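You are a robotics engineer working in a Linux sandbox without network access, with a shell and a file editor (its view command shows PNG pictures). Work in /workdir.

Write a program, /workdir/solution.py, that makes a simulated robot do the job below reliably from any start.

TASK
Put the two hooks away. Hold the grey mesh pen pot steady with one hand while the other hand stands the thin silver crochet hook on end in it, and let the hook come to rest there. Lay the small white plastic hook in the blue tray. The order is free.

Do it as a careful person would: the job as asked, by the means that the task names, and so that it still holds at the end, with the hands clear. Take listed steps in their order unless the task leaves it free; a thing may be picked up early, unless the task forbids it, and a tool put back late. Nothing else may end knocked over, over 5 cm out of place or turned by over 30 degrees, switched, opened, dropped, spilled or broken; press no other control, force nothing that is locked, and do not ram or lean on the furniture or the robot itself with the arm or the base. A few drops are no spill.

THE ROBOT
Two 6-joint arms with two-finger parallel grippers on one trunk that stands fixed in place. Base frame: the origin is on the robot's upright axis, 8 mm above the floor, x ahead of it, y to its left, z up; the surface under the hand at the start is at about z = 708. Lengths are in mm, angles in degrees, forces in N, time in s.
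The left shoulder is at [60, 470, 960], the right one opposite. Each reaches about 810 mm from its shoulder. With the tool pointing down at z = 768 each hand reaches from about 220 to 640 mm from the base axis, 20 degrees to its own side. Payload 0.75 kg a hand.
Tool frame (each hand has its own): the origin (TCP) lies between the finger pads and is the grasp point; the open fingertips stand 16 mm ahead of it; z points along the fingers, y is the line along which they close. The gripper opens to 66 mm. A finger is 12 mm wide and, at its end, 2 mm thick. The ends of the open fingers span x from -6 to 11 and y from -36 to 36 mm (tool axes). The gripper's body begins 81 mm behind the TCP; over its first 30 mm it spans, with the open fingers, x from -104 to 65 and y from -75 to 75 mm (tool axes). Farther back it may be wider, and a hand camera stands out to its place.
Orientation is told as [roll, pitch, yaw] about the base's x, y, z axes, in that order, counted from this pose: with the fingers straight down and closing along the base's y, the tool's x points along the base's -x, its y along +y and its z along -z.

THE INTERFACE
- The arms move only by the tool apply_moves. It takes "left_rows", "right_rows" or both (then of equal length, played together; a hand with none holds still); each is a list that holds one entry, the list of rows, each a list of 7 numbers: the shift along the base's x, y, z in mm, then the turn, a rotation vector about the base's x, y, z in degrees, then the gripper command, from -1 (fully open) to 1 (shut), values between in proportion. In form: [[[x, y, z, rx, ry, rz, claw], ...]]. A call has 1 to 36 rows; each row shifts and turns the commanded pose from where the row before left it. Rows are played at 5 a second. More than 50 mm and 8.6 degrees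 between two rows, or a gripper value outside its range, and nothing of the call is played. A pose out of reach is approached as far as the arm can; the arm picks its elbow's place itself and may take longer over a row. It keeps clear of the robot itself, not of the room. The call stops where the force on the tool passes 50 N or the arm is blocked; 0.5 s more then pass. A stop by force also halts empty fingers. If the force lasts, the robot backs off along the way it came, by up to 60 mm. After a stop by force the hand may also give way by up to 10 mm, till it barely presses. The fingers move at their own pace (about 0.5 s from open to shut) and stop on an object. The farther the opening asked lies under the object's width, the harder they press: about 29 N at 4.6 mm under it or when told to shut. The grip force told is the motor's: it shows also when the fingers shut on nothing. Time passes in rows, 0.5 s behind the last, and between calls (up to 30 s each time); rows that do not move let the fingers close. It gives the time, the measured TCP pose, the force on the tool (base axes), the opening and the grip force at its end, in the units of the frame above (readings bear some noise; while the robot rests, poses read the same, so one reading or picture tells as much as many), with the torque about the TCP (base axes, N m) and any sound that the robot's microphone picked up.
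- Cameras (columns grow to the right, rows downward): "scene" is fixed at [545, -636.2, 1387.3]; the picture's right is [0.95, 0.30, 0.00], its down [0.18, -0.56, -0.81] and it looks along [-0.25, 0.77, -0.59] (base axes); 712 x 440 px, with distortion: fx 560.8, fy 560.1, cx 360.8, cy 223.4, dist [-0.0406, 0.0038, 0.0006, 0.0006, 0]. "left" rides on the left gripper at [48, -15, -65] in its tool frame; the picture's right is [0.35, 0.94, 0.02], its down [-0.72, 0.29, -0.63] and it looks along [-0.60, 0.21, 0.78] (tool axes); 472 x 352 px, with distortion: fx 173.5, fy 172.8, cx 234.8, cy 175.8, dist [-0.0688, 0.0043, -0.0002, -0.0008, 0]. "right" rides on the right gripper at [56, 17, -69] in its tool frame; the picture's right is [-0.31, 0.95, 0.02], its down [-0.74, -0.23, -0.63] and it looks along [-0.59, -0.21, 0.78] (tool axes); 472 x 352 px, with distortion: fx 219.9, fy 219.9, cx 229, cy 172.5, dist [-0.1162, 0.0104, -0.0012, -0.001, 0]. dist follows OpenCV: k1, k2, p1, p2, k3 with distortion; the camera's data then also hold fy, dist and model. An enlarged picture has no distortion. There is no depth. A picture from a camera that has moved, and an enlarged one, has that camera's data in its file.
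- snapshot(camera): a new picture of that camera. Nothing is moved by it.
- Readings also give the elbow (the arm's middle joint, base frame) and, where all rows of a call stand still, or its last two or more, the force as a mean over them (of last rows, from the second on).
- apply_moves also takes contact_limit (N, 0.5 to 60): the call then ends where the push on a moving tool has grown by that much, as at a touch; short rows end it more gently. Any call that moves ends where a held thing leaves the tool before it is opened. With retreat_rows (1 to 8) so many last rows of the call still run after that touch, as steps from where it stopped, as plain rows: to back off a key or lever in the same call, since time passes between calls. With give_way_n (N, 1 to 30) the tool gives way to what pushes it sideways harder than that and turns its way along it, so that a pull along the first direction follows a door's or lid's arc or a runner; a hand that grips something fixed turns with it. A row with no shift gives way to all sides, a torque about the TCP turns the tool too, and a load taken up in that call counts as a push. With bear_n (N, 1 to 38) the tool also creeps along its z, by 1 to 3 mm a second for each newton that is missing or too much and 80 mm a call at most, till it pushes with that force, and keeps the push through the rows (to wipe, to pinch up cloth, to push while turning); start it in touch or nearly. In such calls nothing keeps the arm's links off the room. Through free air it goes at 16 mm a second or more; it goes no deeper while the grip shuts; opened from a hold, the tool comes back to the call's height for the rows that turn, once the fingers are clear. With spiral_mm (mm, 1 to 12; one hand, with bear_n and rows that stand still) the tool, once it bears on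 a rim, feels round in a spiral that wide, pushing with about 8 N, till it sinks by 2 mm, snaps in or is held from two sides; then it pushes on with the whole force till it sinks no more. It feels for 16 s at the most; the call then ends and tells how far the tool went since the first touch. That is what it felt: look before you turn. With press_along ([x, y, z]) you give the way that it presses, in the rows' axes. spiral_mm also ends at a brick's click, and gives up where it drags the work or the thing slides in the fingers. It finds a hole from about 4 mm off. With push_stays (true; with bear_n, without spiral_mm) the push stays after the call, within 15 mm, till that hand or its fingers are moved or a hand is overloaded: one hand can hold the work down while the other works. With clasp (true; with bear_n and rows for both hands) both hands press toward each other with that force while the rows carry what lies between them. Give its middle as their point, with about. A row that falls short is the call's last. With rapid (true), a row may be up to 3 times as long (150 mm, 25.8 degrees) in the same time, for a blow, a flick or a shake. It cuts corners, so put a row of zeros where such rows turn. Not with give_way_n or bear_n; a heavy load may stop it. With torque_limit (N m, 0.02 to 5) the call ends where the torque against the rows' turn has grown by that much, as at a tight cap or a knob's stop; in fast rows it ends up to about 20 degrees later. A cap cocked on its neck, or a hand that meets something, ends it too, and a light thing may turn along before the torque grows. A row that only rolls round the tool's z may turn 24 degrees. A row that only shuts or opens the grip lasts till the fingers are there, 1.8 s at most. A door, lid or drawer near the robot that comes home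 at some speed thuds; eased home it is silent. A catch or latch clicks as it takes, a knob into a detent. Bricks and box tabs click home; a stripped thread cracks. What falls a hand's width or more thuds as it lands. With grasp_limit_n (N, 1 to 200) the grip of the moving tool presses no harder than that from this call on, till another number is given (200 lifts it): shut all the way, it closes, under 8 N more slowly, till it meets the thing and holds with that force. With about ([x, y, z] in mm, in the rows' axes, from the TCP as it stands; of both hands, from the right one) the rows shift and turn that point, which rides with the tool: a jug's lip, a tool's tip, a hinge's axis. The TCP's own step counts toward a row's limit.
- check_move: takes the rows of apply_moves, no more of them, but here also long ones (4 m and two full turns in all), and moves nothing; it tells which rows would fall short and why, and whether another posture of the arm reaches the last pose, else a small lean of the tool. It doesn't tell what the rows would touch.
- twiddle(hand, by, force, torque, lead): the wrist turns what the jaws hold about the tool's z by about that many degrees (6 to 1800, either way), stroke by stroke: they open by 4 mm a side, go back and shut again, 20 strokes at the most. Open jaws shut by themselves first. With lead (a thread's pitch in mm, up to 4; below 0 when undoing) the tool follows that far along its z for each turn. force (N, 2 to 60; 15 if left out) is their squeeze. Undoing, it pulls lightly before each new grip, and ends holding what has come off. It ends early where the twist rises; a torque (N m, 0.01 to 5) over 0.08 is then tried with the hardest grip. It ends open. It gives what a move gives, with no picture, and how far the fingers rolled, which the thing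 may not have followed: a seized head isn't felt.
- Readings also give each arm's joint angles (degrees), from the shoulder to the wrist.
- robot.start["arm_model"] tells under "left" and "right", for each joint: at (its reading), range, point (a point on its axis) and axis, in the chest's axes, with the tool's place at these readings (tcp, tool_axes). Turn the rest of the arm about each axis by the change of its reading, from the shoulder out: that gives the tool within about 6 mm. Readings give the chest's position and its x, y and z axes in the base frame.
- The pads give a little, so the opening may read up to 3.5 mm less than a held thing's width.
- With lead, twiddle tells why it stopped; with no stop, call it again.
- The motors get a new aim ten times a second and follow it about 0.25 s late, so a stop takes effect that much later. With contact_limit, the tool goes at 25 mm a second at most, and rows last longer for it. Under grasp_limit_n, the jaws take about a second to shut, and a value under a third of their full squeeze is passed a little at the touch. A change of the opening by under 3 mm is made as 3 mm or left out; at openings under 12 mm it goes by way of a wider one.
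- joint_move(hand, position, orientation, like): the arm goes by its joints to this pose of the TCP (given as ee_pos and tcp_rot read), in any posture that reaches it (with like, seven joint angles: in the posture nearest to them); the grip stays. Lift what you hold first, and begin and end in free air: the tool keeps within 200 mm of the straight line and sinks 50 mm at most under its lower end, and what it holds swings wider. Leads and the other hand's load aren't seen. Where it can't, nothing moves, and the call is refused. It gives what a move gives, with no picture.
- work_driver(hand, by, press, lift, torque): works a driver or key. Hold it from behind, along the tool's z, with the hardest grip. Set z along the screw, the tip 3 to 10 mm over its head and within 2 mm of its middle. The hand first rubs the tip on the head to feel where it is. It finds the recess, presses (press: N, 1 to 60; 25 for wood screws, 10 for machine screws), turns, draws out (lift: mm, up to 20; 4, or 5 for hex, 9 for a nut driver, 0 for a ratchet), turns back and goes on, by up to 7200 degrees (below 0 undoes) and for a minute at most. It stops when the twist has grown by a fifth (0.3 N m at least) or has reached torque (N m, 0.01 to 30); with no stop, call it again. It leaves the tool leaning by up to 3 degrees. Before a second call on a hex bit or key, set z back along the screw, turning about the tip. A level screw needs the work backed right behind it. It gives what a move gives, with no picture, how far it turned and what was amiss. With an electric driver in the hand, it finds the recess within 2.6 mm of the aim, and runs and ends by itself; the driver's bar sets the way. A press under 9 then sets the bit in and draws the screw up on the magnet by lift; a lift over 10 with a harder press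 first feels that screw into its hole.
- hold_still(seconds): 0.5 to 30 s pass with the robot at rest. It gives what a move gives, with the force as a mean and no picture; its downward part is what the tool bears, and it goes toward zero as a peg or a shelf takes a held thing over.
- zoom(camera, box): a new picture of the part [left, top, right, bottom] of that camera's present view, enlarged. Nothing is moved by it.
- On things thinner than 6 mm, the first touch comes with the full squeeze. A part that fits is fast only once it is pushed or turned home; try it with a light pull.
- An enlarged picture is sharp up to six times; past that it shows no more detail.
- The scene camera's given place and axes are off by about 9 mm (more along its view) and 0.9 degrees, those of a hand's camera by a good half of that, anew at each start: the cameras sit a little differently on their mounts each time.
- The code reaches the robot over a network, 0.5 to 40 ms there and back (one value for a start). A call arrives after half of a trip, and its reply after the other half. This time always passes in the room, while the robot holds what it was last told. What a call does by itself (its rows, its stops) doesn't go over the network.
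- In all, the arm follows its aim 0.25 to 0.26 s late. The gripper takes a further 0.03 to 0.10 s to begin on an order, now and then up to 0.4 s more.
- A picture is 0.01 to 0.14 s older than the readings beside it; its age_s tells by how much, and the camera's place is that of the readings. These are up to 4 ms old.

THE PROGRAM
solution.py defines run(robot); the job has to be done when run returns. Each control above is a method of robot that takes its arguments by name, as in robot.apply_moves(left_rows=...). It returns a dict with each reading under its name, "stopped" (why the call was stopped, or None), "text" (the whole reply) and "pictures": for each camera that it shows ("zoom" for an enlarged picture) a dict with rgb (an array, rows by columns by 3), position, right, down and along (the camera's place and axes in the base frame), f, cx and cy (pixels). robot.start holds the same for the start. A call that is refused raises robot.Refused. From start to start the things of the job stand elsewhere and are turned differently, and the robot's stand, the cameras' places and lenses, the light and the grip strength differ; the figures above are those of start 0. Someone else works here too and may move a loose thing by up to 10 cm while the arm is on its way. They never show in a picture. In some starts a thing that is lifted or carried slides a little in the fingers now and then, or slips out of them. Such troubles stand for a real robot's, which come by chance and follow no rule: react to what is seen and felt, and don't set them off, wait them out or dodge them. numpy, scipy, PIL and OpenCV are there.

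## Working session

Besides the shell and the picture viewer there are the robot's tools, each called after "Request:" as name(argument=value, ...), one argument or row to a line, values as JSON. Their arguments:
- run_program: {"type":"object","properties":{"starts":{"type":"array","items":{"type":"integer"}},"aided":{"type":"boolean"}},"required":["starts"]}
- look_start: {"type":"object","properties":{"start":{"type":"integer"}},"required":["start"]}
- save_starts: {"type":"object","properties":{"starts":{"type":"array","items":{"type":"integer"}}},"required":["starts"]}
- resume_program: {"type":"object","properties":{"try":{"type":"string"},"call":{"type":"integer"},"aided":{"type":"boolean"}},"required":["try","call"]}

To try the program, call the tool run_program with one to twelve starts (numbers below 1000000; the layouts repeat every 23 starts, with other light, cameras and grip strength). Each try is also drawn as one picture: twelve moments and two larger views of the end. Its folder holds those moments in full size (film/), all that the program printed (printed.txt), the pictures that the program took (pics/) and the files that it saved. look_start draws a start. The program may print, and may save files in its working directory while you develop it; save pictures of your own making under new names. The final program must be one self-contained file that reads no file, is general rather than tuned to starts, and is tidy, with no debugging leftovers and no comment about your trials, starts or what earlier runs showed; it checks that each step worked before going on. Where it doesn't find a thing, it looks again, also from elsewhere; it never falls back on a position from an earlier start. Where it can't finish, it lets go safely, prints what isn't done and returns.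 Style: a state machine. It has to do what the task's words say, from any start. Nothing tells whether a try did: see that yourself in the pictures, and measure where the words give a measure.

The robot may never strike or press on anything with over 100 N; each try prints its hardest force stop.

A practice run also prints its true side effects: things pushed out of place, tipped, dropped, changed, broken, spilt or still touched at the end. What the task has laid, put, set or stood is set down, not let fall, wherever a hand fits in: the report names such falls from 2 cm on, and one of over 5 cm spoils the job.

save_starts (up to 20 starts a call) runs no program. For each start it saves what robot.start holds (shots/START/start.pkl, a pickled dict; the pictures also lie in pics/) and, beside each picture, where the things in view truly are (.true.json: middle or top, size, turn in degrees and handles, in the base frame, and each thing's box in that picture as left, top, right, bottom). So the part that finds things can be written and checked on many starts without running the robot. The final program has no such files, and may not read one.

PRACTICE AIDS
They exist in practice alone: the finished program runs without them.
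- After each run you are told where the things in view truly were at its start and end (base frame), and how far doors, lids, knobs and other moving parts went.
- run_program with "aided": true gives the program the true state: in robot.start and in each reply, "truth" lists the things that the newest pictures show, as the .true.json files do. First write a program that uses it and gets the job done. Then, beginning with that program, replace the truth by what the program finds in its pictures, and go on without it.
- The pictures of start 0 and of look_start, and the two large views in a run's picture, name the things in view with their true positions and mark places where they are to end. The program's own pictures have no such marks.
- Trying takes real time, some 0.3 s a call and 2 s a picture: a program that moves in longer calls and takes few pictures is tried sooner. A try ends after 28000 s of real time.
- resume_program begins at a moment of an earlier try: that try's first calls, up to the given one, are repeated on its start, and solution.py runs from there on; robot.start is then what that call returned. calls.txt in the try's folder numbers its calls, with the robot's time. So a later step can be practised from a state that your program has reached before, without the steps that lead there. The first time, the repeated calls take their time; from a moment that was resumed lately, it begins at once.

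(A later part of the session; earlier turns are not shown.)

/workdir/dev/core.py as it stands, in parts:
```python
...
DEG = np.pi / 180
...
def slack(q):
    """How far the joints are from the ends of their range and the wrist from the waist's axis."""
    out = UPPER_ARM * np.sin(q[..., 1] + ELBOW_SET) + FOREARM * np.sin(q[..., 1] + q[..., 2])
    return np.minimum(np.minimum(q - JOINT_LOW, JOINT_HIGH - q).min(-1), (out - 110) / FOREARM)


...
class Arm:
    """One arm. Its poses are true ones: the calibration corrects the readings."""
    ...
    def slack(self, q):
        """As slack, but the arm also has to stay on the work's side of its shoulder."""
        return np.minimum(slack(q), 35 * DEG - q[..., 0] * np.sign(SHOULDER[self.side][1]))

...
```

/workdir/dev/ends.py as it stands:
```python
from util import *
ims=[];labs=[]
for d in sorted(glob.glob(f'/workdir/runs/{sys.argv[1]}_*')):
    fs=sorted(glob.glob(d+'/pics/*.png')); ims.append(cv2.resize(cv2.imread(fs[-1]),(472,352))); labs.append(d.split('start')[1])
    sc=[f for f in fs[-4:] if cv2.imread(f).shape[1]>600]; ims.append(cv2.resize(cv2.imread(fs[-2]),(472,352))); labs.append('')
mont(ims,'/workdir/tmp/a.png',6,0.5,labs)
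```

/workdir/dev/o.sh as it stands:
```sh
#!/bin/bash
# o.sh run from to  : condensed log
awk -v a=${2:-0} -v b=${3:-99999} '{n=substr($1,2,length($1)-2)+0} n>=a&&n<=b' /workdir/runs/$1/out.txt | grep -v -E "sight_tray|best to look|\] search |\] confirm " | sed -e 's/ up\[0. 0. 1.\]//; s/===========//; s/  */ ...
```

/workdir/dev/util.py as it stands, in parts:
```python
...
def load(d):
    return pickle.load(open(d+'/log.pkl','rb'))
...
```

```bash
cd /workdir/dev; cat src/90_job.py; sed -n 215,238p src/40_things.py; ls /workdir/dev
```

```text
# --------------------------------------------------------------------------------------
# The job
# --------------------------------------------------------------------------------------

class State(enum.Enum):
    FIND_TRAY = enum.auto()
    CALIBRATE = enum.auto()
    SURVEY = enum.auto()
    CHOOSE = enum.auto()
    PICK_WHITE_HOOK = enum.auto()
    LAY_WHITE_HOOK = enum.auto()
    LAY_BACK_CROCHET_HOOK = enum.auto()
    FETCH_POT = enum.auto()
    HOLD_POT = enum.auto()
    PICK_CROCHET_HOOK = enum.auto()
    STAND_CROCHET_HOOK = enum.auto()
    RELEASE_POT = enum.auto()
    RETURN_POT = enum.auto()
    RECOVER = enum.auto()
    LOOK_AROUND = enum.auto()
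    GIVE_UP = enum.auto()
    DONE = enum.auto()


class Job:
    """The state machine: each state is a method that does its step and returns the next state."""
    GOALS = {WhiteHook: "the white hook does not lie in the blue tray",
             CrochetHook: "the crochet hook does not stand in the pen pot"}

    def __init__(self, robot):
        self.link, self.calibration, self.room = Link(robot), Calibration(robot.start), Room()
        self.hands = [Hand(side, self.link, self.calibration, self.room)
                      for side in ("right", "left")]
        self.hands[0].other, self.hands[1].other = self.hands[::-1]
        self.eyes = Eyes(self.link, self.calibration, {hand.side: hand for hand in self.hands})
        self.scout = Scout(self.eyes, self.room)
        self.things = self.scout.things
        self.worker = self.hands[1]
        self.overviews = []
        self.calibrated = False
        self.to_do = set(self.GOALS)
        self.rod_lifted = False
        self.pot_home = None  # where the pot stood, as long as it stands elsewhere
        self.setbacks = []
        self.hemmed_in = False  # whether the last setback was for want of a way

    def run(self):
        """Go from state to state. A fit that breaks down on a picture counts as a setback."""
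        state = State.FIND_TRAY
        while state is not State.DONE:
            try:
                state = getattr(self, state.name.lower())()
            except (Setback, ValueError, cv2.error) as setback:
                print(f"Setback in {state.name}: {setback}.")
                self.setbacks.append(str(setback))
                self.hemmed_in = isinstance(setback, NoWay)
                hopeless = len(self.setbacks) > 14 or self.setbacks.count(str(setback)) > 4
                state = State.GIVE_UP if hopeless else State.RECOVER

    def find_tray(self):
        self.calibration.sightings.clear()
        self.scout.park(*self.hands)
        for camera in self.scout.outlooks():
            self.overviews.append(self.eyes.whole(camera))
            tray = self.calibration.tray = search_tray(self.overviews[-1])
            if tray is not None and self.scout.sight_tray(camera, 2 * DEG):
                return State.CALIBRATE
        raise Setback("the blue tray was not found")

    def calibrate(self):
        for hand in self.hands:
            sighted = 0
            for _ in range(9):
                if sighted < 5 and self.scout.overlook(hand, self.scout.tray.place, 27 * DEG):
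                    self.overviews.append(self.eyes.whole(hand.side))
                    self.calibration.add_fingers(self.overviews[-1])
                    sighted += self.scout.sight_tray(hand.side, (14 if sighted == 0 else 6) * DEG)
            self.scout.park(hand)
            if sighted < 2:
                raise Setback(f"the {hand.side} hand could not see the tray")
        self.scout.sight_tray("scene", 6 * DEG)
        if self.calibration.worst_misfit() > 4:
            raise Setback("the pictures of the tray do not agree")
        self.calibrated = True
        return State.SURVEY

    def survey(self):
        """See where the things are and what is left to do."""
        self.scout.park(self.worker, self.worker.other)
        self.scout.search([Pot, WhiteHook] + [CrochetHook] * (CrochetHook in self.to_do))
        self.room.map_clutter([self.calibration.place(view) for view in self.overviews],
                              self.scout.tray, self.scout.first.values())
        stood = CrochetHook not in self.to_do
        done = {WhiteHook: self.white_hook_lies(), CrochetHook: self.crochet_hook_stands()}
        self.to_do = {kind for kind in done if not done[kind]}
        if stood and not done[CrochetHook]:
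            raise Setback("the crochet hook is not seen in the pot")
        return State.CHOOSE

    def white_hook_lies(self):
        hook = self.things.get(WhiteHook)
        return hook is not None and self.scout.tray.contains(hook.corners).all()

    def crochet_hook_stands(self):
        rod = self.things.get(CrochetHook)
        elsewhere = CrochetHook in self.to_do and rod is not None and rod.score >= SURE
        if elsewhere or not self.rod_lifted or Pot not in self.things:
            return False
        return self.scout.rod_in_pot(self.nearest_first(Pot)[0])

    def nearest_first(self, kind):
        place = self.things[kind].centre
        return sorted(self.hands, key=lambda hand: np.linalg.norm(place - SHOULDER[hand.side]))

    def choose(self):
        """Choose the next part of the job that can be done, and the hand that does it."""
        pot, rod, hook = map(self.things.get, (Pot, CrochetHook, WhiteHook))
        if WhiteHook in self.to_do and hook:
            for hand in self.nearest_first(WhiteHook):
                if plan_white_hook(hand, hook, self.scout.tray).possible:
                    self.worker = hand
                    return State.PICK_WHITE_HOOK
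        if CrochetHook in self.to_do and rod and pot:
            hands = [hand for hand in self.nearest_first(CrochetHook)
                     if rod_grasps(hand, rod).possible]
            strayed = rod.distance(self.scout.first[CrochetHook]) > 50
            cramped = strayed and rod.distance(pot) < 170
            for hand in hands:
                if not cramped and plan_hold(hand.other, rod, pot).possible:
                    self.worker = hand
                    return State.HOLD_POT
            for hand in hands:
                if strayed and plan_rod_back(hand, rod, self.scout.first[CrochetHook]).possible:
                    self.worker = hand
                    return State.LAY_BACK_CROCHET_HOOK
            if hands:
                return State.FETCH_POT
        if self.pot_home is not None and pot:
            return State.RETURN_POT
        if self.to_do:
            raise NoWay("a thing was not found or is out of reach")
        return State.DONE

    def reach_for(self, hand, kind, plan, height):
        """Bring the open hand over a thing, looking at it on the way. Returns the grasp."""
        purpose = f"to grasp the {kind.NAME}"
        grasp = plan(self.things[kind]).best(purpose)
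        thing = self.scout.confirm(hand, kind, hand.joints(grasp.tcp + UP * height, grasp.axes))
        grasp = plan(thing).best(purpose)
        hand.bring_over(grasp, height)
        seen = self.scout.last_look(hand, kind)
        swing = seen.axes @ thing.axes.T
        grasp.tcp, grasp.axes = seen.centre + swing @ (grasp.tcp - thing.centre), swing @ grasp.axes
        hand.grip(grasp.gap)
        hand.settle(grasp.tcp + UP * (height - 12), grasp.axes)
        return grasp

    def pick_white_hook(self):
        hand, tray = self.worker, self.scout.tray
        grasp = self.reach_for(hand, WhiteHook, lambda hook: plan_white_hook(hand, hook, tray), 45)
        hand.settle(grasp.tcp, grasp.axes, step=6)
        hand.close_on(self.things[WhiteHook], 20)
        hand.lift(tray.top - tray.place[2] + 14)
        return State.LAY_WHITE_HOOK

    def lay_white_hook(self):
        hand = self.worker
        for _ in range(4):
            tray = self.scout.tray
            pose = poses_in_tray(hand, hand.grasp, hand.thing, tray).best("to reach into the tray")
            hand.bring_over(pose, tray.top - tray.floor[2] + 14, margin=8)
            if not (self.scout.follow_tray(hand.side) or self.scout.follow_tray("scene")):
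                break
            if np.linalg.norm(self.scout.tray.place - tray.place) < 8:
                self.scout.note(hand.set_down(pose))
                hand.rise(55)
                return State.SURVEY
        raise Setback("the tray is not under the hand")

    def take_crochet_hook(self, plan):
        hand = self.worker
        grasp = self.reach_for(hand, CrochetHook, plan, 35)
        if not hand.touch_down(grasp.tcp, grasp.axes):
            raise Setback("the fingers did not meet the table")
        hand.close_on(self.things[CrochetHook], 200)
        self.rod_lifted = True
        hand.lift(35)

    def lay_back_crochet_hook(self):
        """Take the crochet hook from where the hands would be in each other's way."""
        hand, first = self.worker, self.scout.first[CrochetHook]
        self.take_crochet_hook(lambda rod: plan_rod_back(hand, rod, first))
        pose = poses_as_first(hand, hand.grasp, hand.thing, first).best("to lay the hook back")
        hand.bring_over(pose, 35)
        self.scout.note(hand.set_down(pose))
        hand.rise(45)
        return State.SURVEY

    def hold_pot(self):
        hand, rod = self.worker.other, self.things[CrochetHook]
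        if rod.score < SURE:
            rod = self.scout.confirm(self.worker, CrochetHook, self.worker.q)
            self.scout.park(self.worker)
        grasp = self.reach_for(hand, Pot, lambda pot: plan_hold(hand, rod, pot), 35)
        hand.settle(grasp.tcp, grasp.axes, step=6, within=1.5)
        hand.close_on(self.things[Pot], 7)
        return State.PICK_CROCHET_HOOK

    def pick_crochet_hook(self):
        hand, holder = self.worker, self.worker.other

        def plan(rod):
            grasps, costs = plan_rod(hand, rod, holder.thing, [holder.balls(holder.q)])
            return Poses(grasps.tcp, grasps.axes, grasps.gap, costs[0])

        self.take_crochet_hook(plan)
        return State.STAND_CROCHET_HOOK

    def stand_crochet_hook(self):
        hand, holder = self.worker, self.worker.other
        height = holder.thing.size + OVER_RIM
        stands = standing_poses(hand, hand.held, holder.thing)
        stands.cost += stands.crowding(hand, [holder.balls(holder.q)], height, hand.load)[0]
        pose = stands.best("to stand the crochet hook in the pot")
        hand.bring_over(pose, height)
        holder.check_hold()
        self.scout.note(hand.set_down(pose))
        self.link.call("hold_still", seconds=1)
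        tcp, axes = hand.pose
        hand.glide(tcp + 25 * (UP - axes[:, 2]), axes, step=6)
        self.link.call("hold_still", seconds=3)
        self.to_do.remove(CrochetHook)
        return State.RELEASE_POT

    def release_pot(self):
        self.scout.park(self.worker)
        self.worker.other.let_go()
        self.worker.other.rise(45)
        return State.SURVEY

    def fetch_pot(self):
        """Bring a pot that only one hand can reach to where both can."""
        self.move_pot(place_for_pot(self.room, self.things[Pot]))
        return State.SURVEY

    def return_pot(self):
        if np.linalg.norm(self.things[Pot].foot - self.pot_home) > 25:
            self.move_pot(self.pot_home)
            return State.SURVEY
        self.pot_home = None
        return State.CHOOSE

    def move_pot(self, place):
        pot = self.things[Pot]
        costs = [plan_pot_move(hand, pot, place).cost.min(initial=np.inf) for hand in self.hands]
        hand = self.worker = self.hands[np.argmin(costs)]
        grasp = self.reach_for(hand, Pot, lambda pot: plan_pot_move(hand, pot, place), 45)
        hand.settle(grasp.tcp, grasp.axes, step=6, within=1.5)
        hand.close_on(self.things[Pot], 15)
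        if self.pot_home is None:
            self.pot_home = hand.thing.foot
        hand.lift(17)
        pose = Poses(hand.grasp.tcp + place - hand.thing.foot, hand.grasp.axes, grasp.gap, 0.0)
        hand.settle(pose.tcp + UP * 17, pose.axes, step=10)
        self.scout.note(hand.set_down(pose))
        hand.rise(60)

    def free_hand(self, hand):
        """Put back what the hand still carries, open it and lift it clear."""
        if hand.holds and len(hand.load):
            hand.bring_over(hand.grasp, 35)
            self.scout.note(hand.set_down(hand.grasp))
        hand.let_go()
        if self.calibrated and self.room.clearance(hand.balls(hand.q), ("unmapped",)) < 20:
            hand.rise(45)

    def recover(self):
        for hand in self.hands:
            hand.failures.append(hand.q)
        self.free_hand(self.worker)
        self.scout.park(self.worker)
        self.free_hand(self.worker.other)
        if not self.calibrated:
            return State.FIND_TRAY
        return State.LOOK_AROUND if self.hemmed_in else State.SURVEY

    def look_around(self):
        """More pictures from above make the map finer, which may open a way."""
        for kind, thing in self.things.items():
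            hand = self.nearest_first(kind)[0]
            self.scout.park(hand.other)
            if self.scout.overlook(hand, thing.centre, 60 * DEG):
                self.overviews.append(self.eyes.whole(hand.side))
        return State.SURVEY

    def give_up(self):
        for hand in (self.worker, self.worker.other):
            for step in (self.free_hand, Hand.let_go, self.scout.park):
                with contextlib.suppress(Setback):
                    step(hand)
        undone = [goal for kind, goal in self.GOALS.items() if kind in self.to_do]
        undone += ["the pen pot is not back at its place"] * (self.pot_home is not None)
        print(f"Not done: {'; '.join(undone) or 'the last check'}. Reason: {self.setbacks[-1]}.")
        return State.DONE


def run(robot):
    Job(robot).run()
        return [(plate, bearing(self.axes[:, k]) + np.pi / 2, width * self.size)
                for plate, k, width in ways]


def find_in_pot(pot):
    """The crochet hook, leaning in the pot, that best hides the mesh in the pot's picture."""
    feet = places_round(pot.placed(UP * (Pot.FLOOR - 0.5)), 0.36 * pot.size, 8)
    k, toward = choices(range(len(feet)), np.arange(0, 360, 2) * DEG)
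    ways = unit(pot.placed(UP / 2 + level(toward) * (Pot.BORE - CrochetHook.RADIUS)) - feet[k])
    points = feet[k] + ways * np.linspace(0.45, 1.15, 24)[:, None, None] * pot.size
    rays = unit(pot.view.position - points)
    passing = points + rays * (pot.mouth - points)[..., 2:] / rays[..., 2:]
    seen = np.linalg.norm(passing - pot.mouth, axis=-1) < Pot.RADIUS * pot.size + 1
    across = np.cross(rays, ways)
    on, *beside = [(roughness(pot.view, points + unit(across) * aside * pot.size, ways)
                    * np.linalg.norm(across, axis=-1) * seen).sum(0) for aside in (0, -0.06, 0.06)]
    scores = (np.minimum(*beside) - on) / (np.minimum(*beside) + on + 0.15)
    foot, way = feet[k[scores.argmax()]], ways[scores.argmax()]
    rod = CrochetHook(foot + way * CrochetHook.HALF * pot.size,
                      turn("z", bearing(way)) @ turn("y", -np.arcsin(way[2])), pot.size)
    rod.score = scores.max()
    return rod


build.py
cal1.py
collect.py
core.py
devlog.py
e1.py
e2.py
e3.py
e4.py
e5.py
e6.py
e7.py
e8.py
ed.py
ends.py
fake.py
faults.py
final_031.py
kin.py
lag.py
lint.py
maps.py
mont.py
o.sh
odd.py
ov.py
pics.py
probe.py
probe2.py
probe3.py
probe4.py
probe5.py
q.sh
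replay.py
see.py
showlog.py
sides.py
src
src_035
summ.py
t1.py
t10.py
t11.py
t12.py
t13.py
t14.py
t15.py
t15b.py
t16.py
t17.py
t18.py
t19.py
t2.py
t20.py
t21.py
t22.py
t23.py
t24.py
t25.py
t26.py
t27.py
t28.py
t29.py
t3.py
t30.py
t31.py
t32.py
t33.py
t34.py
t35.py
t36.py
t37.py
t38.py
t39.py
t4.py
t40.py
t41.py
t5.py
t6.py
t7.py
t8.py
t9.py
tags.py
trace.py
util.py
x1.py
x2.py
```

```bash
cd /workdir/dev; cat > probe6.py <<'EOF'
import numpy as np
def show(tag, r):
    print(tag, {k: np.round(r[k],1).tolist() for k in ("right_ee_pos","right_tcp_rot","right_force","right_torque","right_joint angles","right_elbow","left_ee_pos","left_force") if k in r}, r.get("stopped"))
def run(robot):
    show("start", robot.start)
    print([k for k in robot.start])
    print(robot.start["text"][:600])
    for cam in ("scene","right","left"):
        robot.snapshot(camera=cam)
    r = robot.apply_moves(right_rows=[[[0,0,0,0,0,0,-1]]])
    show("rest", r)
    print(r["text"][:700])
    for cam in ("scene","right","left"):
        robot.snapshot(camera=cam)
    r = robot.hold_still(seconds=1)
    show("hold", r)
EOF
cp probe6.py /workdir/solution.py
```

```text
(no output)
```

Request:
resume_program(
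  try="044_start3104",
  call=5,
)

```text
start 3104: the program ran to its end; ended at 17 s after 8 calls; force stops 1, the hardest at 50 N; side effects: none; picture: runs/045_start3104/film.png
truly, at the start (base frame, mm): pen pot middle [626.0, 269.0, 866.0], turned 75.0 degrees; crochet hook middle [403.0, 573.0, 817.0], turned -2.0 degrees; pot top [626.0, 269.0, 818.0], turned 75.0 degrees; white printed hook middle [355.0, 481.0, 830.0], turned -153.0 degrees; blue parts tray top [541.0, 416.0, 817.0], turned -79.0 degrees; blue parts tray middle [541.0, 416.0, 828.0], turned 11.0 degrees; kitchen scale tare button middle [634.0, 505.0, 835.0], slid to -0.0 (shut 0.0, open 2.0); press plug middle [694.0, 373.0, 859.0], turned 7.0 degrees
truly, at the end (base frame, mm): pen pot middle [626.0, 269.0, 866.0], turned 75.0 degrees; crochet hook middle [403.0, 573.0, 817.0], turned -2.0 degrees; pot top [626.0, 269.0, 818.0], turned 75.0 degrees; white printed hook middle [355.0, 481.0, 830.0], turned -153.0 degrees; blue parts tray top [541.0, 416.0, 817.0], turned -79.0 degrees; press handle middle [777.0, 88.0, 966.0], slid to -0.0 (shut 0.0, open 47.0)
truly, parts that move: kitchen scale tare button slides from 0 (shut) to 2 (open) mm: -0 at the start, -0 to -0 on the way, -0 at the end; press handle slides from 0 (shut) to 47 (open) mm: -0 at the start, -0 to -0 on the way, -0 at the end
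os', 'left_tcp_rot', 'left_force', 'left_torque', 'left_finger_gap', 'left_gripper_force', 'left_joint angles', 'left_elbow', 'right_ee_pos', 'right_tcp_rot', 'right_force', 'right_torque', 'right_finger_gap', 'right_gripper_force', 'right_joint angles', 'right_elbow', "right joints allow a turn about the tool's z of", 'chest position', 'chest axes', 'pictures', 'arm_model']
time: 13.9
left_ee_pos: [123.0, 293.7, 999.6]
left_tcp_rot: [-0.2, 0.0, -70.2]
left_force: [3.6, -8.5, 4.4]
left_torque: [0.35, 0.04, 0.03]
left_finger_gap: 66.0
left_gripper_force: 0.0
left_joint angles: [70.2, -32.1, 0.0, 131.0, 0.2, 81.1, -0.2]
left_elbow: [23.1, 573.0, 1246.1]
right_ee_pos: [416.3, -18.9, 1214.9]
right_tcp_rot: [-40.9, -1.0, 152.0]
right_force: [10.2, 10.3, 17.1]
right_torque: [0.37, -0.16, -0.02]
right_finger_gap: 66.0
right_gripper_force: 0.1
right_joint angles: [48.4, 41.0, 0.0, 2.3, 9.7, 96.6, -98.7]
right_elbow: [221.1, -289.1, 1147.9]
right joints allow a turn about 
rest {'right_ee_pos': [420.4, -16.9, 1183.7], 'right_tcp_rot': [-35.5, -2.1, 151.7], 'right_force': [9.9, 10.8, 10.0], 'right_torque': [-0.2, 0.3, 0.1], 'right_joint angles': [48.2, 40.8, 0.0, 7.9, 9.5, 96.7, -98.7], 'right_elbow': [221.0, -289.9, 1147.9], 'left_ee_pos': [123.1, 293.7, 999.6], 'left_force': [0.8, -2.2, 3.7]} stopped in row 1 (right hand): the force on the tool passed its limit at 50 N (the readings are from after the stop); the commanded pose is now the measured one
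time: 15.2
left_ee_pos: [123.1, 293.7, 999.6]
left_tcp_rot: [-0.2, 0.0, -70.2]
left_force: [0.8, -2.2, 3.7]
left_mean force: [3.27, -8.46, 4.32]
left_torque: [0.26, 0.17, 0.02]
left_finger_gap: 66.0
left_gripper_force: 0.0
left_joint angles: [70.1, -32.1, 0.0, 131.0, 0.2, 81.2, -0.2]
left_elbow: [23.1, 573.0, 1246.1]
right_ee_pos: [420.4, -16.9, 1183.7]
right_tcp_rot: [-35.5, -2.1, 151.7]
right_force: [9.9, 10.8, 10.0]
right_mean force: [14.35, 15.86, 23.25]
right_torque: [-0.22, 0.28, 0.08]
right_finger_gap: 66.0
right_gripper_force: 0.2
right_joint angles: [48.2, 40.8, 0.0, 7.9, 9.5, 96.7, -98.7]
right_elbow: [221.0, -289.9, 1147.9]
right joints allow a turn about the tool's z of: [270.0, 
hold {'right_ee_pos': [420.6, -15.3, 1182.2], 'right_tcp_rot': [-35.6, -2.1, 151.7], 'right_force': [0.1, -0.3, -3.6], 'right_torque': [-0.4, 0.3, 0.1], 'right_joint angles': [48.4, 40.8, 0.0, 8.3, 9.5, 96.3, -98.7], 'right_elbow': [220.0, -290.1, 1148.1], 'left_ee_pos': [123.1, 293.7, 999.6], 'left_force': [0.2, -1.6, 3.7]} None
```

```bash
cd /workdir/dev; ls ../runs/045_start3104/pics; cat mont.py | head -30; cat devlog.py | head -60; cat trace.py | head -80; cat build.py
```

```text
008_scene.json
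008_scene.png
009_right.json
009_right.png
010_left.json
010_left.png
012_scene.json
012_scene.png
013_right.json
013_right.png
014_left.json
014_left.png
import sys,cv2,numpy as np
def mont(files,out,cols=3,scale=1.0,labels=None):
    ims=[]
    for i,f in enumerate(files):
        im=cv2.imread(f) if isinstance(f,str) else f.copy()
        if scale!=1: im=cv2.resize(im,None,fx=scale,fy=scale,interpolation=cv2.INTER_AREA if scale<1 else cv2.INTER_CUBIC)
        lab=labels[i] if labels else (f.split('/')[-1] if isinstance(f,str) else str(i))
        cv2.putText(im,str(lab),(3,14),0,0.5,(0,255,255),1)
        ims.append(im)
    h=max(i.shape[0] for i in ims);w=max(i.shape[1] for i in ims)
    rows=(len(ims)+cols-1)//cols
    M=np.zeros((rows*h,cols*w,3),np.uint8)
    for k,im in enumerate(ims):
        M[k//cols*h:k//cols*h+im.shape[0],k%cols*w:k%cols*w+im.shape[1]]=im
    cv2.imwrite(out,M)
if __name__=='__main__':
    mont(sys.argv[4:],sys.argv[1],int(sys.argv[2]),float(sys.argv[3]))
# ---- development wrapper (not part of the final program)
import pickle as _pickle, time as _time, builtins as _b
_run=run
class _Spy:
    def __init__(s,robot): s._r=robot; s.start=robot.start; s.Refused=robot.Refused; s.log=[('start',{},_strip(robot.start))]
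    def __getattr__(s,n):
        def f(**k):
            try: r=getattr(s._r,n)(**k)
            except Exception as e:
                s.log.append((n,k,{'refused':str(e)})); raise
            s.log.append((n,k,_strip(r))); return r
        return f
def _strip(r): return dict(r,pictures={c:{k:v for k,v in p.items() if k!='rgb'} for c,p in r.get('pictures',{}).items()})
NOTES=[]
def note(tag,**k): NOTES.append((len(SPY.log)-1,tag,k))
def say(*a): _b.print(f'[{len(SPY.log)-1}]',*a,file=_OUT,flush=True)
def run(robot):
    global SPY,_OUT
    np.set_printoptions(precision=1,suppress=True,linewidth=200)
    SPY=_Spy(robot); _OUT=open('out.txt','w'); t0=_time.time()
    try: _run(SPY)
    finally:
        say('real',round(_time.time()-t0),'cpu',round(_time.process_time()),'rss',__import__('resource').getrusage(0).ru_maxrss>>10)
        _pickle.dump((SPY.log,NOTES),open('log.pkl','wb'))
# ---- development tracing (not part of the final program)
_NAMES={Pot:'pen pot',CrochetHook:'crochet hook',WhiteHook:'white printed hook'}
def _truth(name,key='centre'):
    for e in reversed(SPY.log):
        for t in e[2].get('truth') or []:
            if t['name']==name and key in t: return t
def _err(th):
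    t=_truth(_NAMES[type(th)]); return '' if t is None else f'err {th.centre-t["centre"]}'
def _show(x):
    if isinstance(x,Thing): return f'<{x.NAME} {x.centre} yaw{bearing(x.axes[:,0])/DEG:.0f} up{x.axes[2]} s{x.size:.1f} sc{x.score:.2f} {_err(x)}>'
    if isinstance(x,Arm): return x.side
    if isinstance(x,type): return x.__name__
    if isinstance(x,Poses): return f'<pose {x.tcp} z{x.axes[:,2]} gap{x.gap:.0f} cost{x.cost:.1f}>'
    if isinstance(x,View): return x.camera
    if isinstance(x,list): return ','.join(map(_show,x))
    if callable(x): return ''
    return str(x)
def _trace(cls,name,after=None):
    f=getattr(cls,name,None)
    if f is None: return
    def g(s,*a,**k):
        try: r=f(s,*a,**k)
        except Setback as e:
            say('!!',name,*map(_show,a),'->',type(e).__name__,e); raise
        say(name,*[_show(x) for x in a if not isinstance(x,(Thing,np.ndarray))],'->',_show(r),after(s,*a) if after else ''); note(name,args=[x for x in a if isinstance(x,(Thing,str))],result=r if isinstance(r,Thing) else None)
        return r
    setattr(cls,name,g)
Thing.__reduce__=lambda s:(dict,(dict(s.__dict__,view=None,kind=type(s).__name__),))
def _state(s):
    note('calib',errors=s.calibration.errors,tray=s.calibration.tray.values if s.calibration.tray else None)
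    return f'=========== t={s.link.reading["time"]}'
for _s in State: _trace(Job,_s.name.lower(),_state)
def _tray(s,*a):
    t=_truth('blue parts tray','top'); tr=s.tray if isinstance(s,Scout) else s.scout.tray
    return '' if tr is None else f'{tr.place} L{tr.length:.1f}'+('' if t is None else f' err {tr.floor-t["top"]}')
_trace(Job,'sight_tray',_tray); _trace(Scout,'sight_tray',_tray); _trace(Scout,'follow_tray',_tray)
for _n in('examine','confirm','last_look','search','rod_in_pot','hook_in_tray','in_hand'): _trace(Scout,_n)
_trace(Job,'reach_for',lambda s,a,*r:f'q{a.q/DEG}'); _trace(Hand,'close_on',lambda a,*r:f'gap {a.gap} at {a.pose[0]}')
_trace(Poses,'best'); _trace(Calibration,'worst_misfit')
_fip=find_in_pot
def find_in_pot(p):
    r=_fip(p); say('in_pot',p.view.camera,_show(r)); return r
_td=Arm.touch_down
def _td2(s,tcp,*a,**k):
    n=len(SPY.log); r=_td(s,tcp,*a,**k); z=[e[2][s.side+'_ee_pos'][2] for e in SPY.log[n-1:] if s.side+'_ee_pos' in e[2]]
    say('touch_down',r,'off',s.pose[0]-tcp,'steps',-np.diff(z),'F',np.array([e[2][s.side+'_force'][2] for e in SPY.log[n:] if s.side+'_force' in e[2]])); return r
Arm.touch_down=_td2

def _peek(s,tag):
    if not isinstance(s.thing,CrochetHook): return
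    for h in(s,s.other): SPY.snapshot(camera=h.side); note('peek '+tag,held=s.held,side=s.side)
    tcp,ax=s.pose; t=_truth('crochet hook'); p=_truth('pen pot')
    if t: say('peek',tag,'rod err',tcp+ax@s.held.centre-t['centre'],t['foot_top_z'],'pot',p['centre'],p['yaw'],p['tilt'],'gap',s.gap)
_sd=Hand.set_down
def _sd2(s,pose):
    _peek(s,'above'); return _sd(s,pose)
Hand.set_down=_sd2
import glob,sys
src=''.join(open(f).read() for f in sorted(glob.glob('/workdir/dev/src/*.py')))
src=src.rstrip('\n')+'\n'
open('/workdir/dev/core.py','w').write(src)
if len(sys.argv)>1:
    extra=''.join('\n\n'+open('/workdir/dev/'+a+'.py').read() for a in sys.argv[1:] if a!='final')
    open('/workdir/solution.py','w').write(src+extra)
```

View /workdir/runs/045_start3104/film.png

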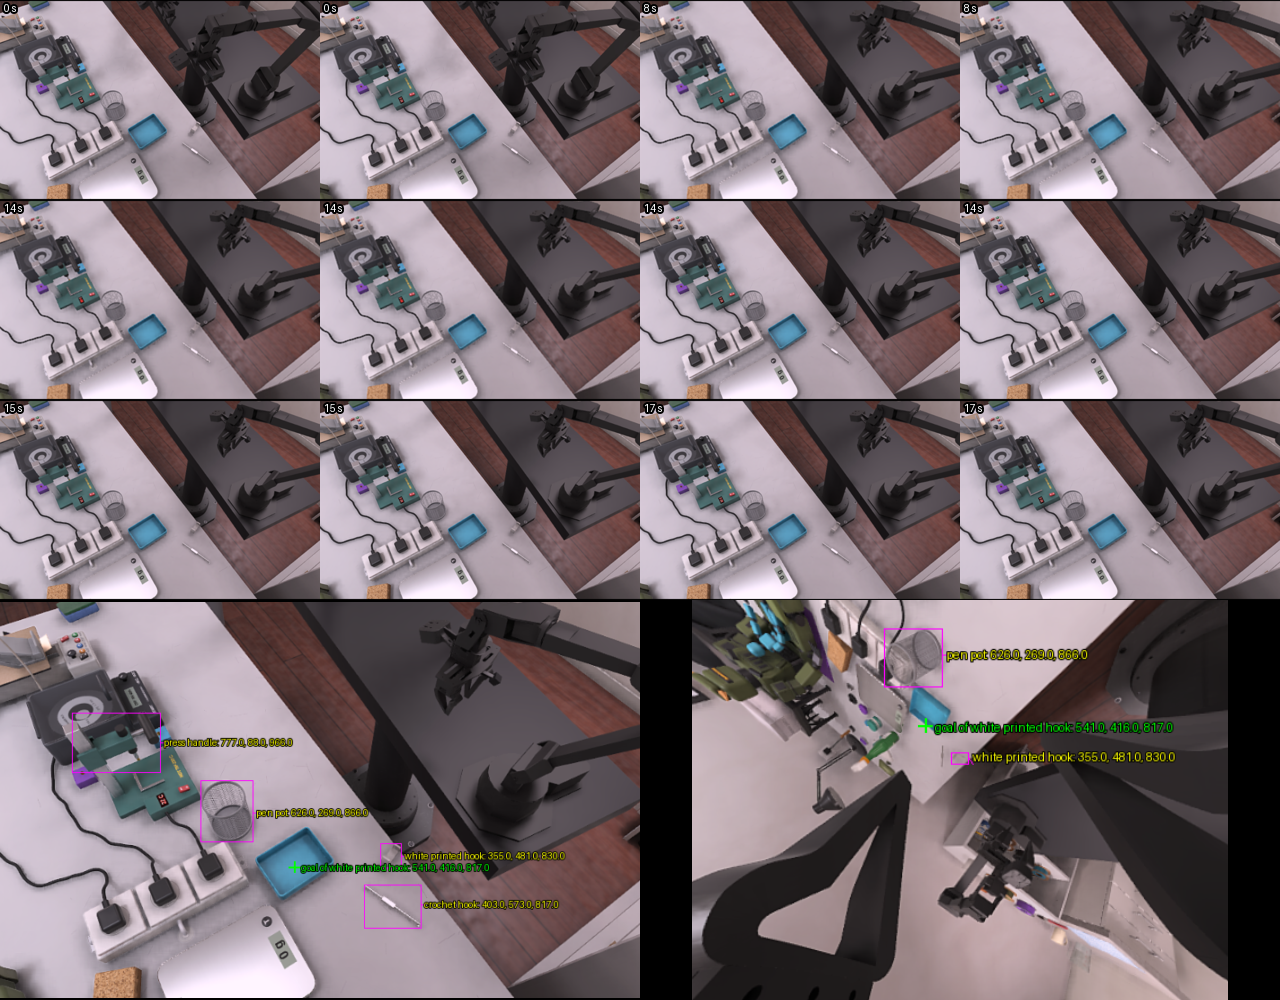

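```bash
cd /workdir/dev; cat > probe7.py <<'EOF'
_play=Arm.play
_count=[0]
def _play2(s,path,step,keep_lag):
    say('play',s.side,'\n',path[::8]/DEG,'\nend',path[-1]/DEG,'min slack',slack(path).min()/DEG)
    _play(s,path,step,keep_lag)
    say('got',s.q/DEG,s.link.reading[s.side+'_joint angles'],'aim',s.aim[0],'read',s.link.reading[s.side+'_ee_pos'])
    say([l for l in s.link.reading['text'].splitlines() if not l.startswith(('left_','right_','chest'))])
    _count[0]+=1
    if _count[0]==3: raise SystemExit
Arm.play=_play2
_run7=run
def run(robot):
    try: _run7(robot)
    except SystemExit: pass
EOF
python3 build.py devlog trace probe7
```

```text
(no output)
```

Request:
run_program(
  starts=[3104],
  aided=true,
)

```text
start 3104: the program ran to its end; ended at 13 s after 5 calls; force stops 0; side effects: none; picture: runs/046_start3104/film.png
truly, at the start (base frame, mm): pen pot middle [626.0, 269.0, 866.0], turned 75.0 degrees; crochet hook middle [403.0, 573.0, 817.0], turned -2.0 degrees; pot top [626.0, 269.0, 818.0], turned 75.0 degrees; white printed hook middle [355.0, 481.0, 830.0], turned -153.0 degrees; blue parts tray top [541.0, 416.0, 817.0], turned -79.0 degrees; blue parts tray middle [541.0, 416.0, 828.0], turned 11.0 degrees; kitchen scale tare button middle [634.0, 505.0, 835.0], slid to -0.0 (shut 0.0, open 2.0); press plug middle [694.0, 373.0, 859.0], turned 7.0 degrees
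truly, at the end (base frame, mm): pen pot middle [626.0, 269.0, 866.0], turned 75.0 degrees; crochet hook middle [403.0, 573.0, 817.0], turned -2.0 degrees; pot top [626.0, 269.0, 818.0], turned 75.0 degrees; white printed hook middle [355.0, 481.0, 830.0], turned -153.0 degrees; blue parts tray top [541.0, 416.0, 817.0], turned -79.0 degrees
truly, parts that move: kitchen scale tare button slides from 0 (shut) to 2 (open) mm: -0 at the start, -0 to -0 on the way, -0 at the end
```

```bash
cd /workdir/dev; python3 build.py final; cat ../runs/046_start3104/out.txt
```

```text
[0] play right 
 [[ 65.4  48.6  23.5  -0.1 107.8  65.4]
 [ 65.4  45.   27.5  -0.1 107.5  65.4]
 [ 65.4  41.4  31.4  -0.1 107.1  65.4]
 [ 65.4  37.7  35.4  -0.1 106.8  65.4]
 [ 65.6  33.1  41.1  -0.1 105.7  63.1]
 [ 66.2  23.9  53.9  -0.1 102.2  54.1]
 [ 66.8  14.7  66.7  -0.1  98.6  45.1]
 [ 67.5   5.4  79.5  -0.1  95.1  36.1]
 [ 68.   -2.7  90.7  -0.   92.   28.2]
 [ 68.7 -11.9 103.4  -0.   88.5  19.2]
 [ 69.3 -21.2 116.2  -0.   84.9  10.1]
 [ 69.9 -30.4 129.   -0.   81.4   1.1]
 [ 70.  -31.6 130.6  -0.   81.   -0. ]
 [ 70.  -31.6 130.6  -0.   81.   -0. ]
 [ 70.  -31.6 130.6  -0.   81.   -0. ]] 
end [ 70.  -31.6 130.6   0.   81.   -0. ] min slack -6.515786173025676
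[1] got [ 68.2 -31.9 128.9   1.5  83.1  -1.8] [68.2, -31.9, 0.0, 128.8, 1.5, 83.2, -1.9] aim [ 123.4 -292.6 1000.3] read [125.4, -292.0, 1010.3]
[1] ['time: 4.1', "right joints allow a turn about the tool's z of: [170.0, -170.0]"]
[1] play left 
 [[-12.5 -14.6 102.5  -0.1  92.5 -12.5]
 [-12.5 -14.6 102.5  -0.1  92.5 -12.5]
 [-12.5 -14.6 102.5  -0.1  92.5 -12.5]
 [-12.5 -14.6 102.5  -0.1  92.5 -12.5]
 [-14.5 -15.1 102.8  -0.1  92.8 -12.1]
 [-22.4 -17.4 103.7  -0.1  94.1 -10.4]
 [-30.3 -19.7 104.6  -0.1  95.4  -8.6]
 [-38.3 -21.9 105.5  -0.1  96.7  -6.9]
 [-45.2 -23.9 106.3  -0.   97.9  -5.4]
 [-53.1 -26.2 107.2  -0.   99.1  -3.7]
 [-61.1 -28.5 108.1  -0.  100.4  -1.9]
 [-69.  -30.8 109.   -0.  101.7  -0.2]
 [-70.  -31.1 113.6   0.   97.6   0. ]
 [-70.  -31.3 119.5   0.   91.8   0. ]
 [-70.  -31.4 125.4   0.   86.    0. ]] 
end [-70.  -31.6 130.6  -0.   81.    0. ] min slack 15.278874536821945
[2] got [-70.  -32.1 130.9  -0.2  81.3   0.3] [70.0, -32.1, 0.0, 130.9, 0.2, 81.3, -0.4] aim [ 123.9  292.8 1000.3] read [123.4, 293.8, 1000.1]
[2] ['time: 8.3', "left joints allow a turn about the tool's z of: [170.0, -170.0]"]
[4] sight_tray scene 0.03490658503988659 -> True [537.  417.7 822.9] L127.0 err [-4.   1.7  8.8]
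[4] find_tray -> State.CALIBRATE =========== t=8.3
[4] play right 
 [[  68.3  -32.   129.     1.5   83.1   -2.1]
 [  68.3  -31.6  122.9    1.5   88.8   -2. ]
 [  68.3  -31.3  116.8    1.5   94.5   -1.8]
 [  68.3  -30.9  110.8    1.5  100.2   -1.7]
 [  67.6  -28.7  104.3    1.8  103.6   -4.9]
 [  64.9  -20.8   93.7    2.9  102.7  -18.2]
 [  62.2  -12.9   83.1    3.9  101.9  -31.5]
 [  59.5   -5.    72.5    5.   101.1  -44.8]
 [  57.1    1.9   63.2    5.9  100.4  -56.5]
 [  54.4    9.8   52.6    7.    99.5  -69.8]
 [  51.7   17.7   41.9    8.1   98.7  -83.1]
 [  49.    25.6   31.3    9.1   97.9  -96.4]
 [  48.7   25.3   33.4    9.4   91.9  -99. ]
 [  48.7   23.5   37.9    9.5   84.1 -100.3]
 [  48.7   21.8   42.4    9.7   76.3 -101.7]] 
end [  48.7   20.2   46.4    9.8   69.4 -102.8] min slack 0.0
[5] got [ 48.9  33.9  13.8  10.  109.2 -93.2] [48.9, 33.7, 0.0, 14.4, 10.0, 108.9, -93.3] aim [ 373.9  -60.2 1195.7] read [373.9, -60.2, 1195.7]
[5] ['time: 12.8', 'right hand out of reach, approached as far as the arm can: row 19 (row 19: the arm is stretched; short by 3.0 mm and 1.0 degrees)', "right joints allow a turn about the tool's z of: [260.0, -80.0]"]
[5] real 11 cpu 1 rss 127
```

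```bash
cd /workdir/dev; cat > t42.py <<'EOF'
import pickle,glob,re,numpy as np
n=0;hits=0
mins=[]
for f in sorted(glob.glob('/workdir/runs/*/log.pkl')):
    b=int(f.split('/')[-2][:3])
    if b<15: continue
    try: log,notes=pickle.load(open(f,'rb'))
    except Exception as e: continue
    n+=1
    m=999
    for i,(name,k,r) in enumerate(log):
        t=r.get('text','')
        if i>2 and 'left_joint angles' in r:
            m=min(m,r['left_joint angles'][3],r['right_joint angles'][3])
        if name=='apply_moves' and ('out of reach' in t or 'force on the tool' in str(r.get('stopped'))):
            side='left' if 'left_rows' in k else 'right'
            print(f.split('/')[-2],i,side,'rows',len(k[side+'_rows'][0]),[l for l in t.splitlines() if 'reach' in l or 'stopped' in l][0][:170],r[side+'_joint angles'][3]); hits+=1
    mins.append(m)
print(n,hits,np.sort(mins)[:30])
EOF
python3 t42.py | tail -40; python3 ends.py 044
```

```text
017_start54 164 left rows 2 stopped in row 1 (left hand): the force on the tool passed its limit at 57 N (the readings are from after the stop); the commanded pose is now the measured one 141.8
026_start68 267 left rows 36 left hand out of reach, approached as far as the arm can: row 1 (row 1: the arm is stretched; short by 7.0 mm and 1.0 degrees) 15.3
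046_start3104 5 right rows 24 right hand out of reach, approached as far as the arm can: row 19 (row 19: the arm is stretched; short by 3.0 mm and 1.0 degrees) 14.4
65 3 [14.4 15.3 30.4 30.4 30.5 30.7 31.2 31.6 31.7 31.7 31.9 31.9 32.2 33.2
 33.5 34.1 34.3 34.4 34.4 34.7 35.9 36.3 36.3 36.3 37.2 37.3 37.3 37.4
 37.5 37.7]
```

View /workdir/tmp/a.png

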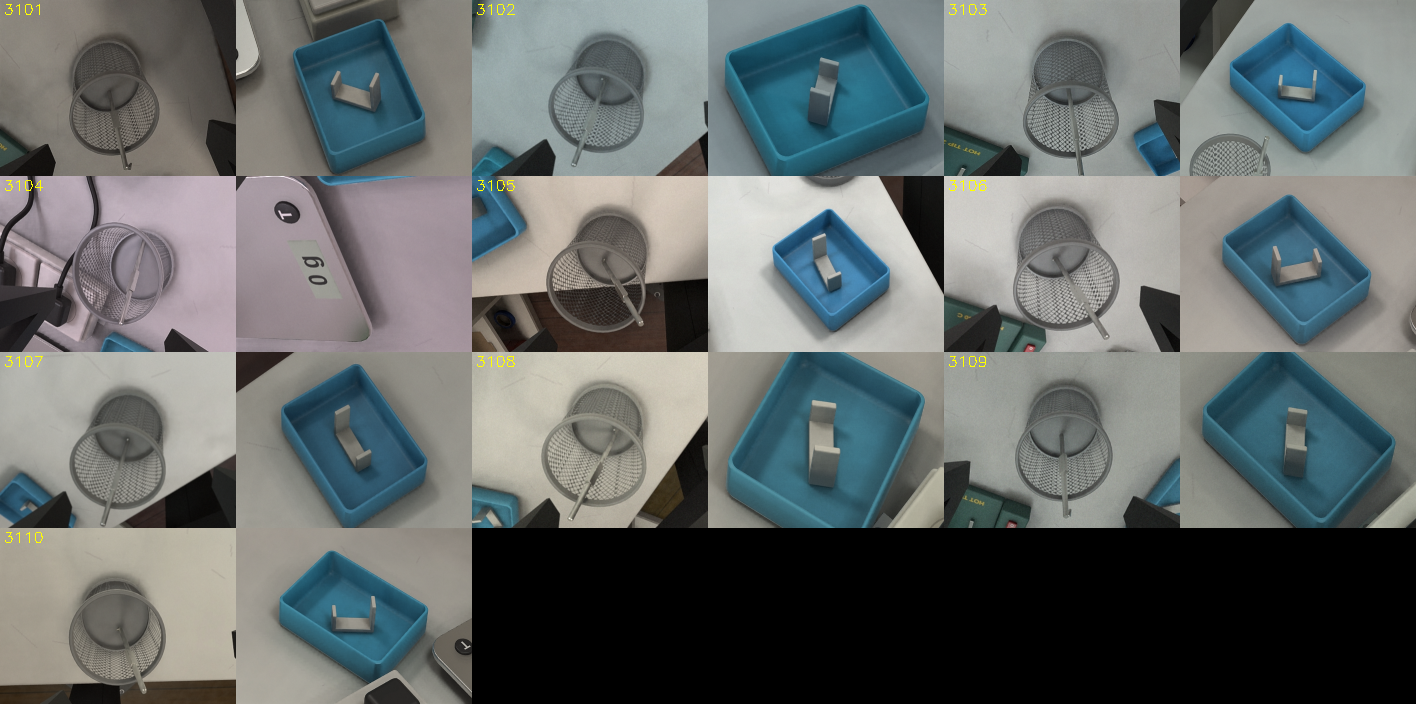

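```bash
cd /workdir/dev; python3 - <<'EOF'
import pickle,numpy as np
np.set_printoptions(precision=1,suppress=True,linewidth=200)
log,notes=pickle.load(open('/workdir/runs/026_start68/log.pkl','rb'))
for i in range(260,273):
    name,k,r=log[i]
    side='left' if 'left_rows' in k else 'right' if 'right_rows' in k else ''
    print(i,name,side,len(k[side+'_rows'][0]) if side else '',np.sum(k[side+'_rows'][0],0)[:6] if side else '',r.get('left_joint angles'),r.get('left_ee_pos'),r.get('left_force'))
print(log[0][2]['arm_model']['left'])
EOF
./o.sh 026_start68 255 275 | cut -c1-220; cat src/80_plans.py | sed -n 1,66p
```

```text
260 apply_moves right 1 [ 1.3  1.6 -4.2 -1.   0.5  0.4] [41.0, -33.6, 0.0, 123.6, -1.3, 86.9, 1.9] [209.9, 346.0, 1043.7] [0.3, -0.1, 0.7]
261 zoom    None None None
262 zoom    None None None
263 zoom    None None None
264 apply_moves left 18 [335.5 -72.9 -18.4   3.4   2.  -89.6] [21.6, 39.7, 0.0, 36.6, 1.6, 106.1, -107.0] [541.9, 273.5, 1024.0] [-25.1, 10.4, -10.1]
265 apply_moves left 1 [0. 0. 0. 0. 0. 0.] [21.6, 39.8, 0.0, 36.5, 1.6, 106.2, -107.1] [542.0, 273.5, 1024.0] [-26.6, 9.5, -9.4]
266 zoom    None None None
267 apply_moves left 36 [  2.  -42.4  14.2 -13.7  -7.7 203.9] [20.8, 49.4, 0.0, 15.3, 4.0, 119.3, -105.0] [544.8, 272.4, 1039.6] [-11.5, 4.1, -2.7]
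268 apply_moves left 7 [-1.  -6.3 -2.3 -6.3 -1.6 34.5] [19.5, 36.2, 0.0, 44.6, 8.8, 97.8, -72.4] [545.6, 265.8, 1017.5] [27.8, -11.3, 7.8]
269 apply_moves left 1 [0. 0. 0. 0. 0. 0.] [19.5, 36.1, 0.0, 44.8, 8.8, 97.7, -72.4] [545.4, 265.8, 1017.1] [28.8, -11.0, 8.0]
270 zoom    None None None
271 apply_moves left 14 [-39.5 -33.9 -31.   11.3   3.4  68.6] [28.8, 33.0, 0.0, 55.6, -2.1, 93.9, 4.2] [505.8, 233.5, 987.3] [23.3, -12.6, 4.3]
272 apply_moves left 1 [0. 0. 0. 0. 0. 0.] [28.8, 33.0, 0.0, 55.6, -2.1, 93.9, 4.2] [505.8, 233.5, 987.3] [24.0, -12.8, 4.5]
{'at': [24.01, -19.32, 0.0, 106.68, -0.05, 93.02, 23.94], 'range': [[-175.0, 175.0], [-104.0, 70.0], [0.0, 0.0], [2.0, 178.0], [-175.0, 175.0], [-105.0, 126.0], [-175.0, 175.0]], 'point': [[60.0, 470.0, -48.0], [60.0, 470.0, 0.0], [60.0, 470.0, 0.0], [20.7, 487.5, 302.8], [203.2, 406.2, 312.0], [294.4, 365.6, 316.6], [293.8, 365.9, 211.9]], 'axis': [[0.0, 0.0, -1.0], [0.407, 0.9134, 0.0], [0.0, 0.0, 0.0], [0.407, 0.9134, 0.0], [-0.9125, 0.4065, -0.046], [0.4069, 0.9135, 0.0009], [0.0057, -0.0036, 1.0]], 'slides': [False, False, False, False, False, False, False], 'tcp': [293.3, 366.3, 116.9], 'tool_axes': [[-1.0, 0.0005, 0.0049], [0.0005, 1.0, 0.0036], [-0.0049, 0.0036, -1.0]]}
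[257] return_pot -> State.SURVEY t=366.1
[261] follow_tray scene -> True [542.5 417.1 815.4] L128.5 err [1.5 1.1 1.3]
[262] examine scene 15 -> <pen pot [539.1 243.2 867.7] yaw0 s104.6 sc0.76 err [ 7.1 -0.8 1.7]> 
[263] examine scene 15 -> <white hook [542.4 417.8 831.1] yaw-152 s104.6 sc0.72 err [ 0.4 2.8 -2.9]> 
[263] best to see the pen pot -> <pose [ 539. 276.2 1002.8] z[ 0. -0. -1.] gap66 cost6.4> 
[266] examine left 15 -> <pen pot [534.6 246.7 867. ] yaw0 s103.1 sc0.76 err [2.6 2.7 1. ]> 
[266] in_pot left <crochet hook [518. 257.3 874.3] yaw68 up[0.8 0. 0.5] s103.1 sc0.31 err [-11. 10.3 2.3]>
[266] best to see the pen pot -> <pose [ 544.2 231.1 1006.2] z[ 0.2 -0. -1. ] gap66 cost8.7> 
[270] examine left 15 -> <pen pot [533.4 246.5 866.9] yaw0 s103.1 sc0.77 err [1.4 2.5 0.9]> 
[270] in_pot left <crochet hook [550. 259.3 878.4] yaw78 up[0.9 0. 0.4] s103.1 sc0.27 err [21. 12.3 6.4]>
[270] best to see the pen pot -> <pose [ 507.3 234.6 1002.8] z[ 0. 0. -1.] gap66 cost3.2> 
[273] examine left 15 -> <pen pot [531.1 244.1 866.8] yaw0 s102.8 sc0.79 err [-0.9 0.1 0.8]> 
[273] in_pot left <crochet hook [533.1 255.6 875.1] yaw92 up[0.9 0. 0.5] s102.8 sc0.56 err [4.1 8.6 3.1]>
[274] rod_in_pot left -> True 
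[274] survey -> State.CHOOSE t=390.2
[274] choose -> State.RETURN_POT t=390.2
[274] return_pot -> State.CHOOSE t=390.2
[274] choose -> State.DONE t=390.2
[274] best to see the pen pot -> <pose [ 538.8 218. 1004.5] z[ 0.2 0. -1. ] gap66 cost8.8> 
# --------------------------------------------------------------------------------------
# Choosing poses
# --------------------------------------------------------------------------------------

STUBS = np.array([14.0, 19.0])  # how far from its tail or its head the crochet hook is held
ROD_LEAN = 10 * DEG
OVER_RIM = 24.0  # how high the crochet hook passes over the pot


class Poses:
    """Tool poses to choose from, each with the opening to come in with and a cost."""

    def __init__(self, tcp, axes, gap, cost):
        self.tcp, self.axes, self.cost = tcp, axes, cost
        self.gap = np.broadcast_to(gap, np.shape(cost))

    def __getitem__(self, index):
        return Poses(self.tcp[index], self.axes[index], self.gap[index], self.cost[index])

    def ranked(self, count):
        """The cheapest of them, without those that are impossible."""
        order = np.argsort(self.cost)[:count]
        return self[order[np.isfinite(self.cost[order])]]

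    @property
    def possible(self):
        return np.isfinite(self.cost).any()

    def best(self, purpose):
        if not self.possible:
            raise NoWay(f"no pose was found {purpose}")
        return self[self.cost.argmin()]

    def weighed(self, arm, rise=0.0, skip=()):
        """With the cost of joints near their ends and of little room, here and higher up."""
        cost = np.array(self.cost, float)
        for height in {0.0, rise}:
            q = arm.joints(self.tcp + UP * height, self.axes)
            cost += lack(arm.slack(q) / DEG, 10, 0) + 0.1 * (q[:, 3] ** 2 + q[:, 5] ** 2)
            cost += sum(2 * np.exp(-8 * ((q - failed) ** 2).sum(1)) for failed in arm.failures)
            open_ = np.isfinite(cost)
            balls = arm.balls(q[open_], self.gap[open_], NO_LOAD)
            fingers, body = np.split(balls, [2 * len(FINGER_BALLS)], axis=1)
            above = (body[..., 2] - body[..., 3]).min(1) - arm.room.table
            cost[open_] += (lack(arm.room.clearance(fingers, ("table", *skip)), 5, -5)
                            + arm.room.overhang(fingers) / 3
                            + lack(arm.room.clearance(body), 25, 0) + lack(above, 35, 15))
        return Poses(self.tcp, self.axes, self.gap, cost)

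    def crowding(self, arm, others, rise=0.0, load=NO_LOAD):
        """For each set of the other arm's balls: the cost of how near the arm and its load come
        to it in each pose and on the way down to it."""
        heights = np.linspace(0, rise, int(rise / 35) + 1)[:, None, None]
        balls = arm.balls(arm.joints(self.tcp + UP * heights, self.axes), self.gap, load)
        own, carried = np.split(balls, [balls.shape[2] - len(load)], axis=2)
        return np.array([lack(ball_gap(own, other).min(0), 35, 8)
                         + lack(ball_gap(carried, other).min(0), 22, 4)
                         for other in others]).reshape(len(others), len(self.cost))


def lack(value, wanted, least):
    """A cost that grows from nothing at the wanted value to impossible under the least one."""
    short = np.maximum(wanted - value, 0) / (wanted - least)
    return np.where(short > 1, np.inf, 8 * short ** 2)
```

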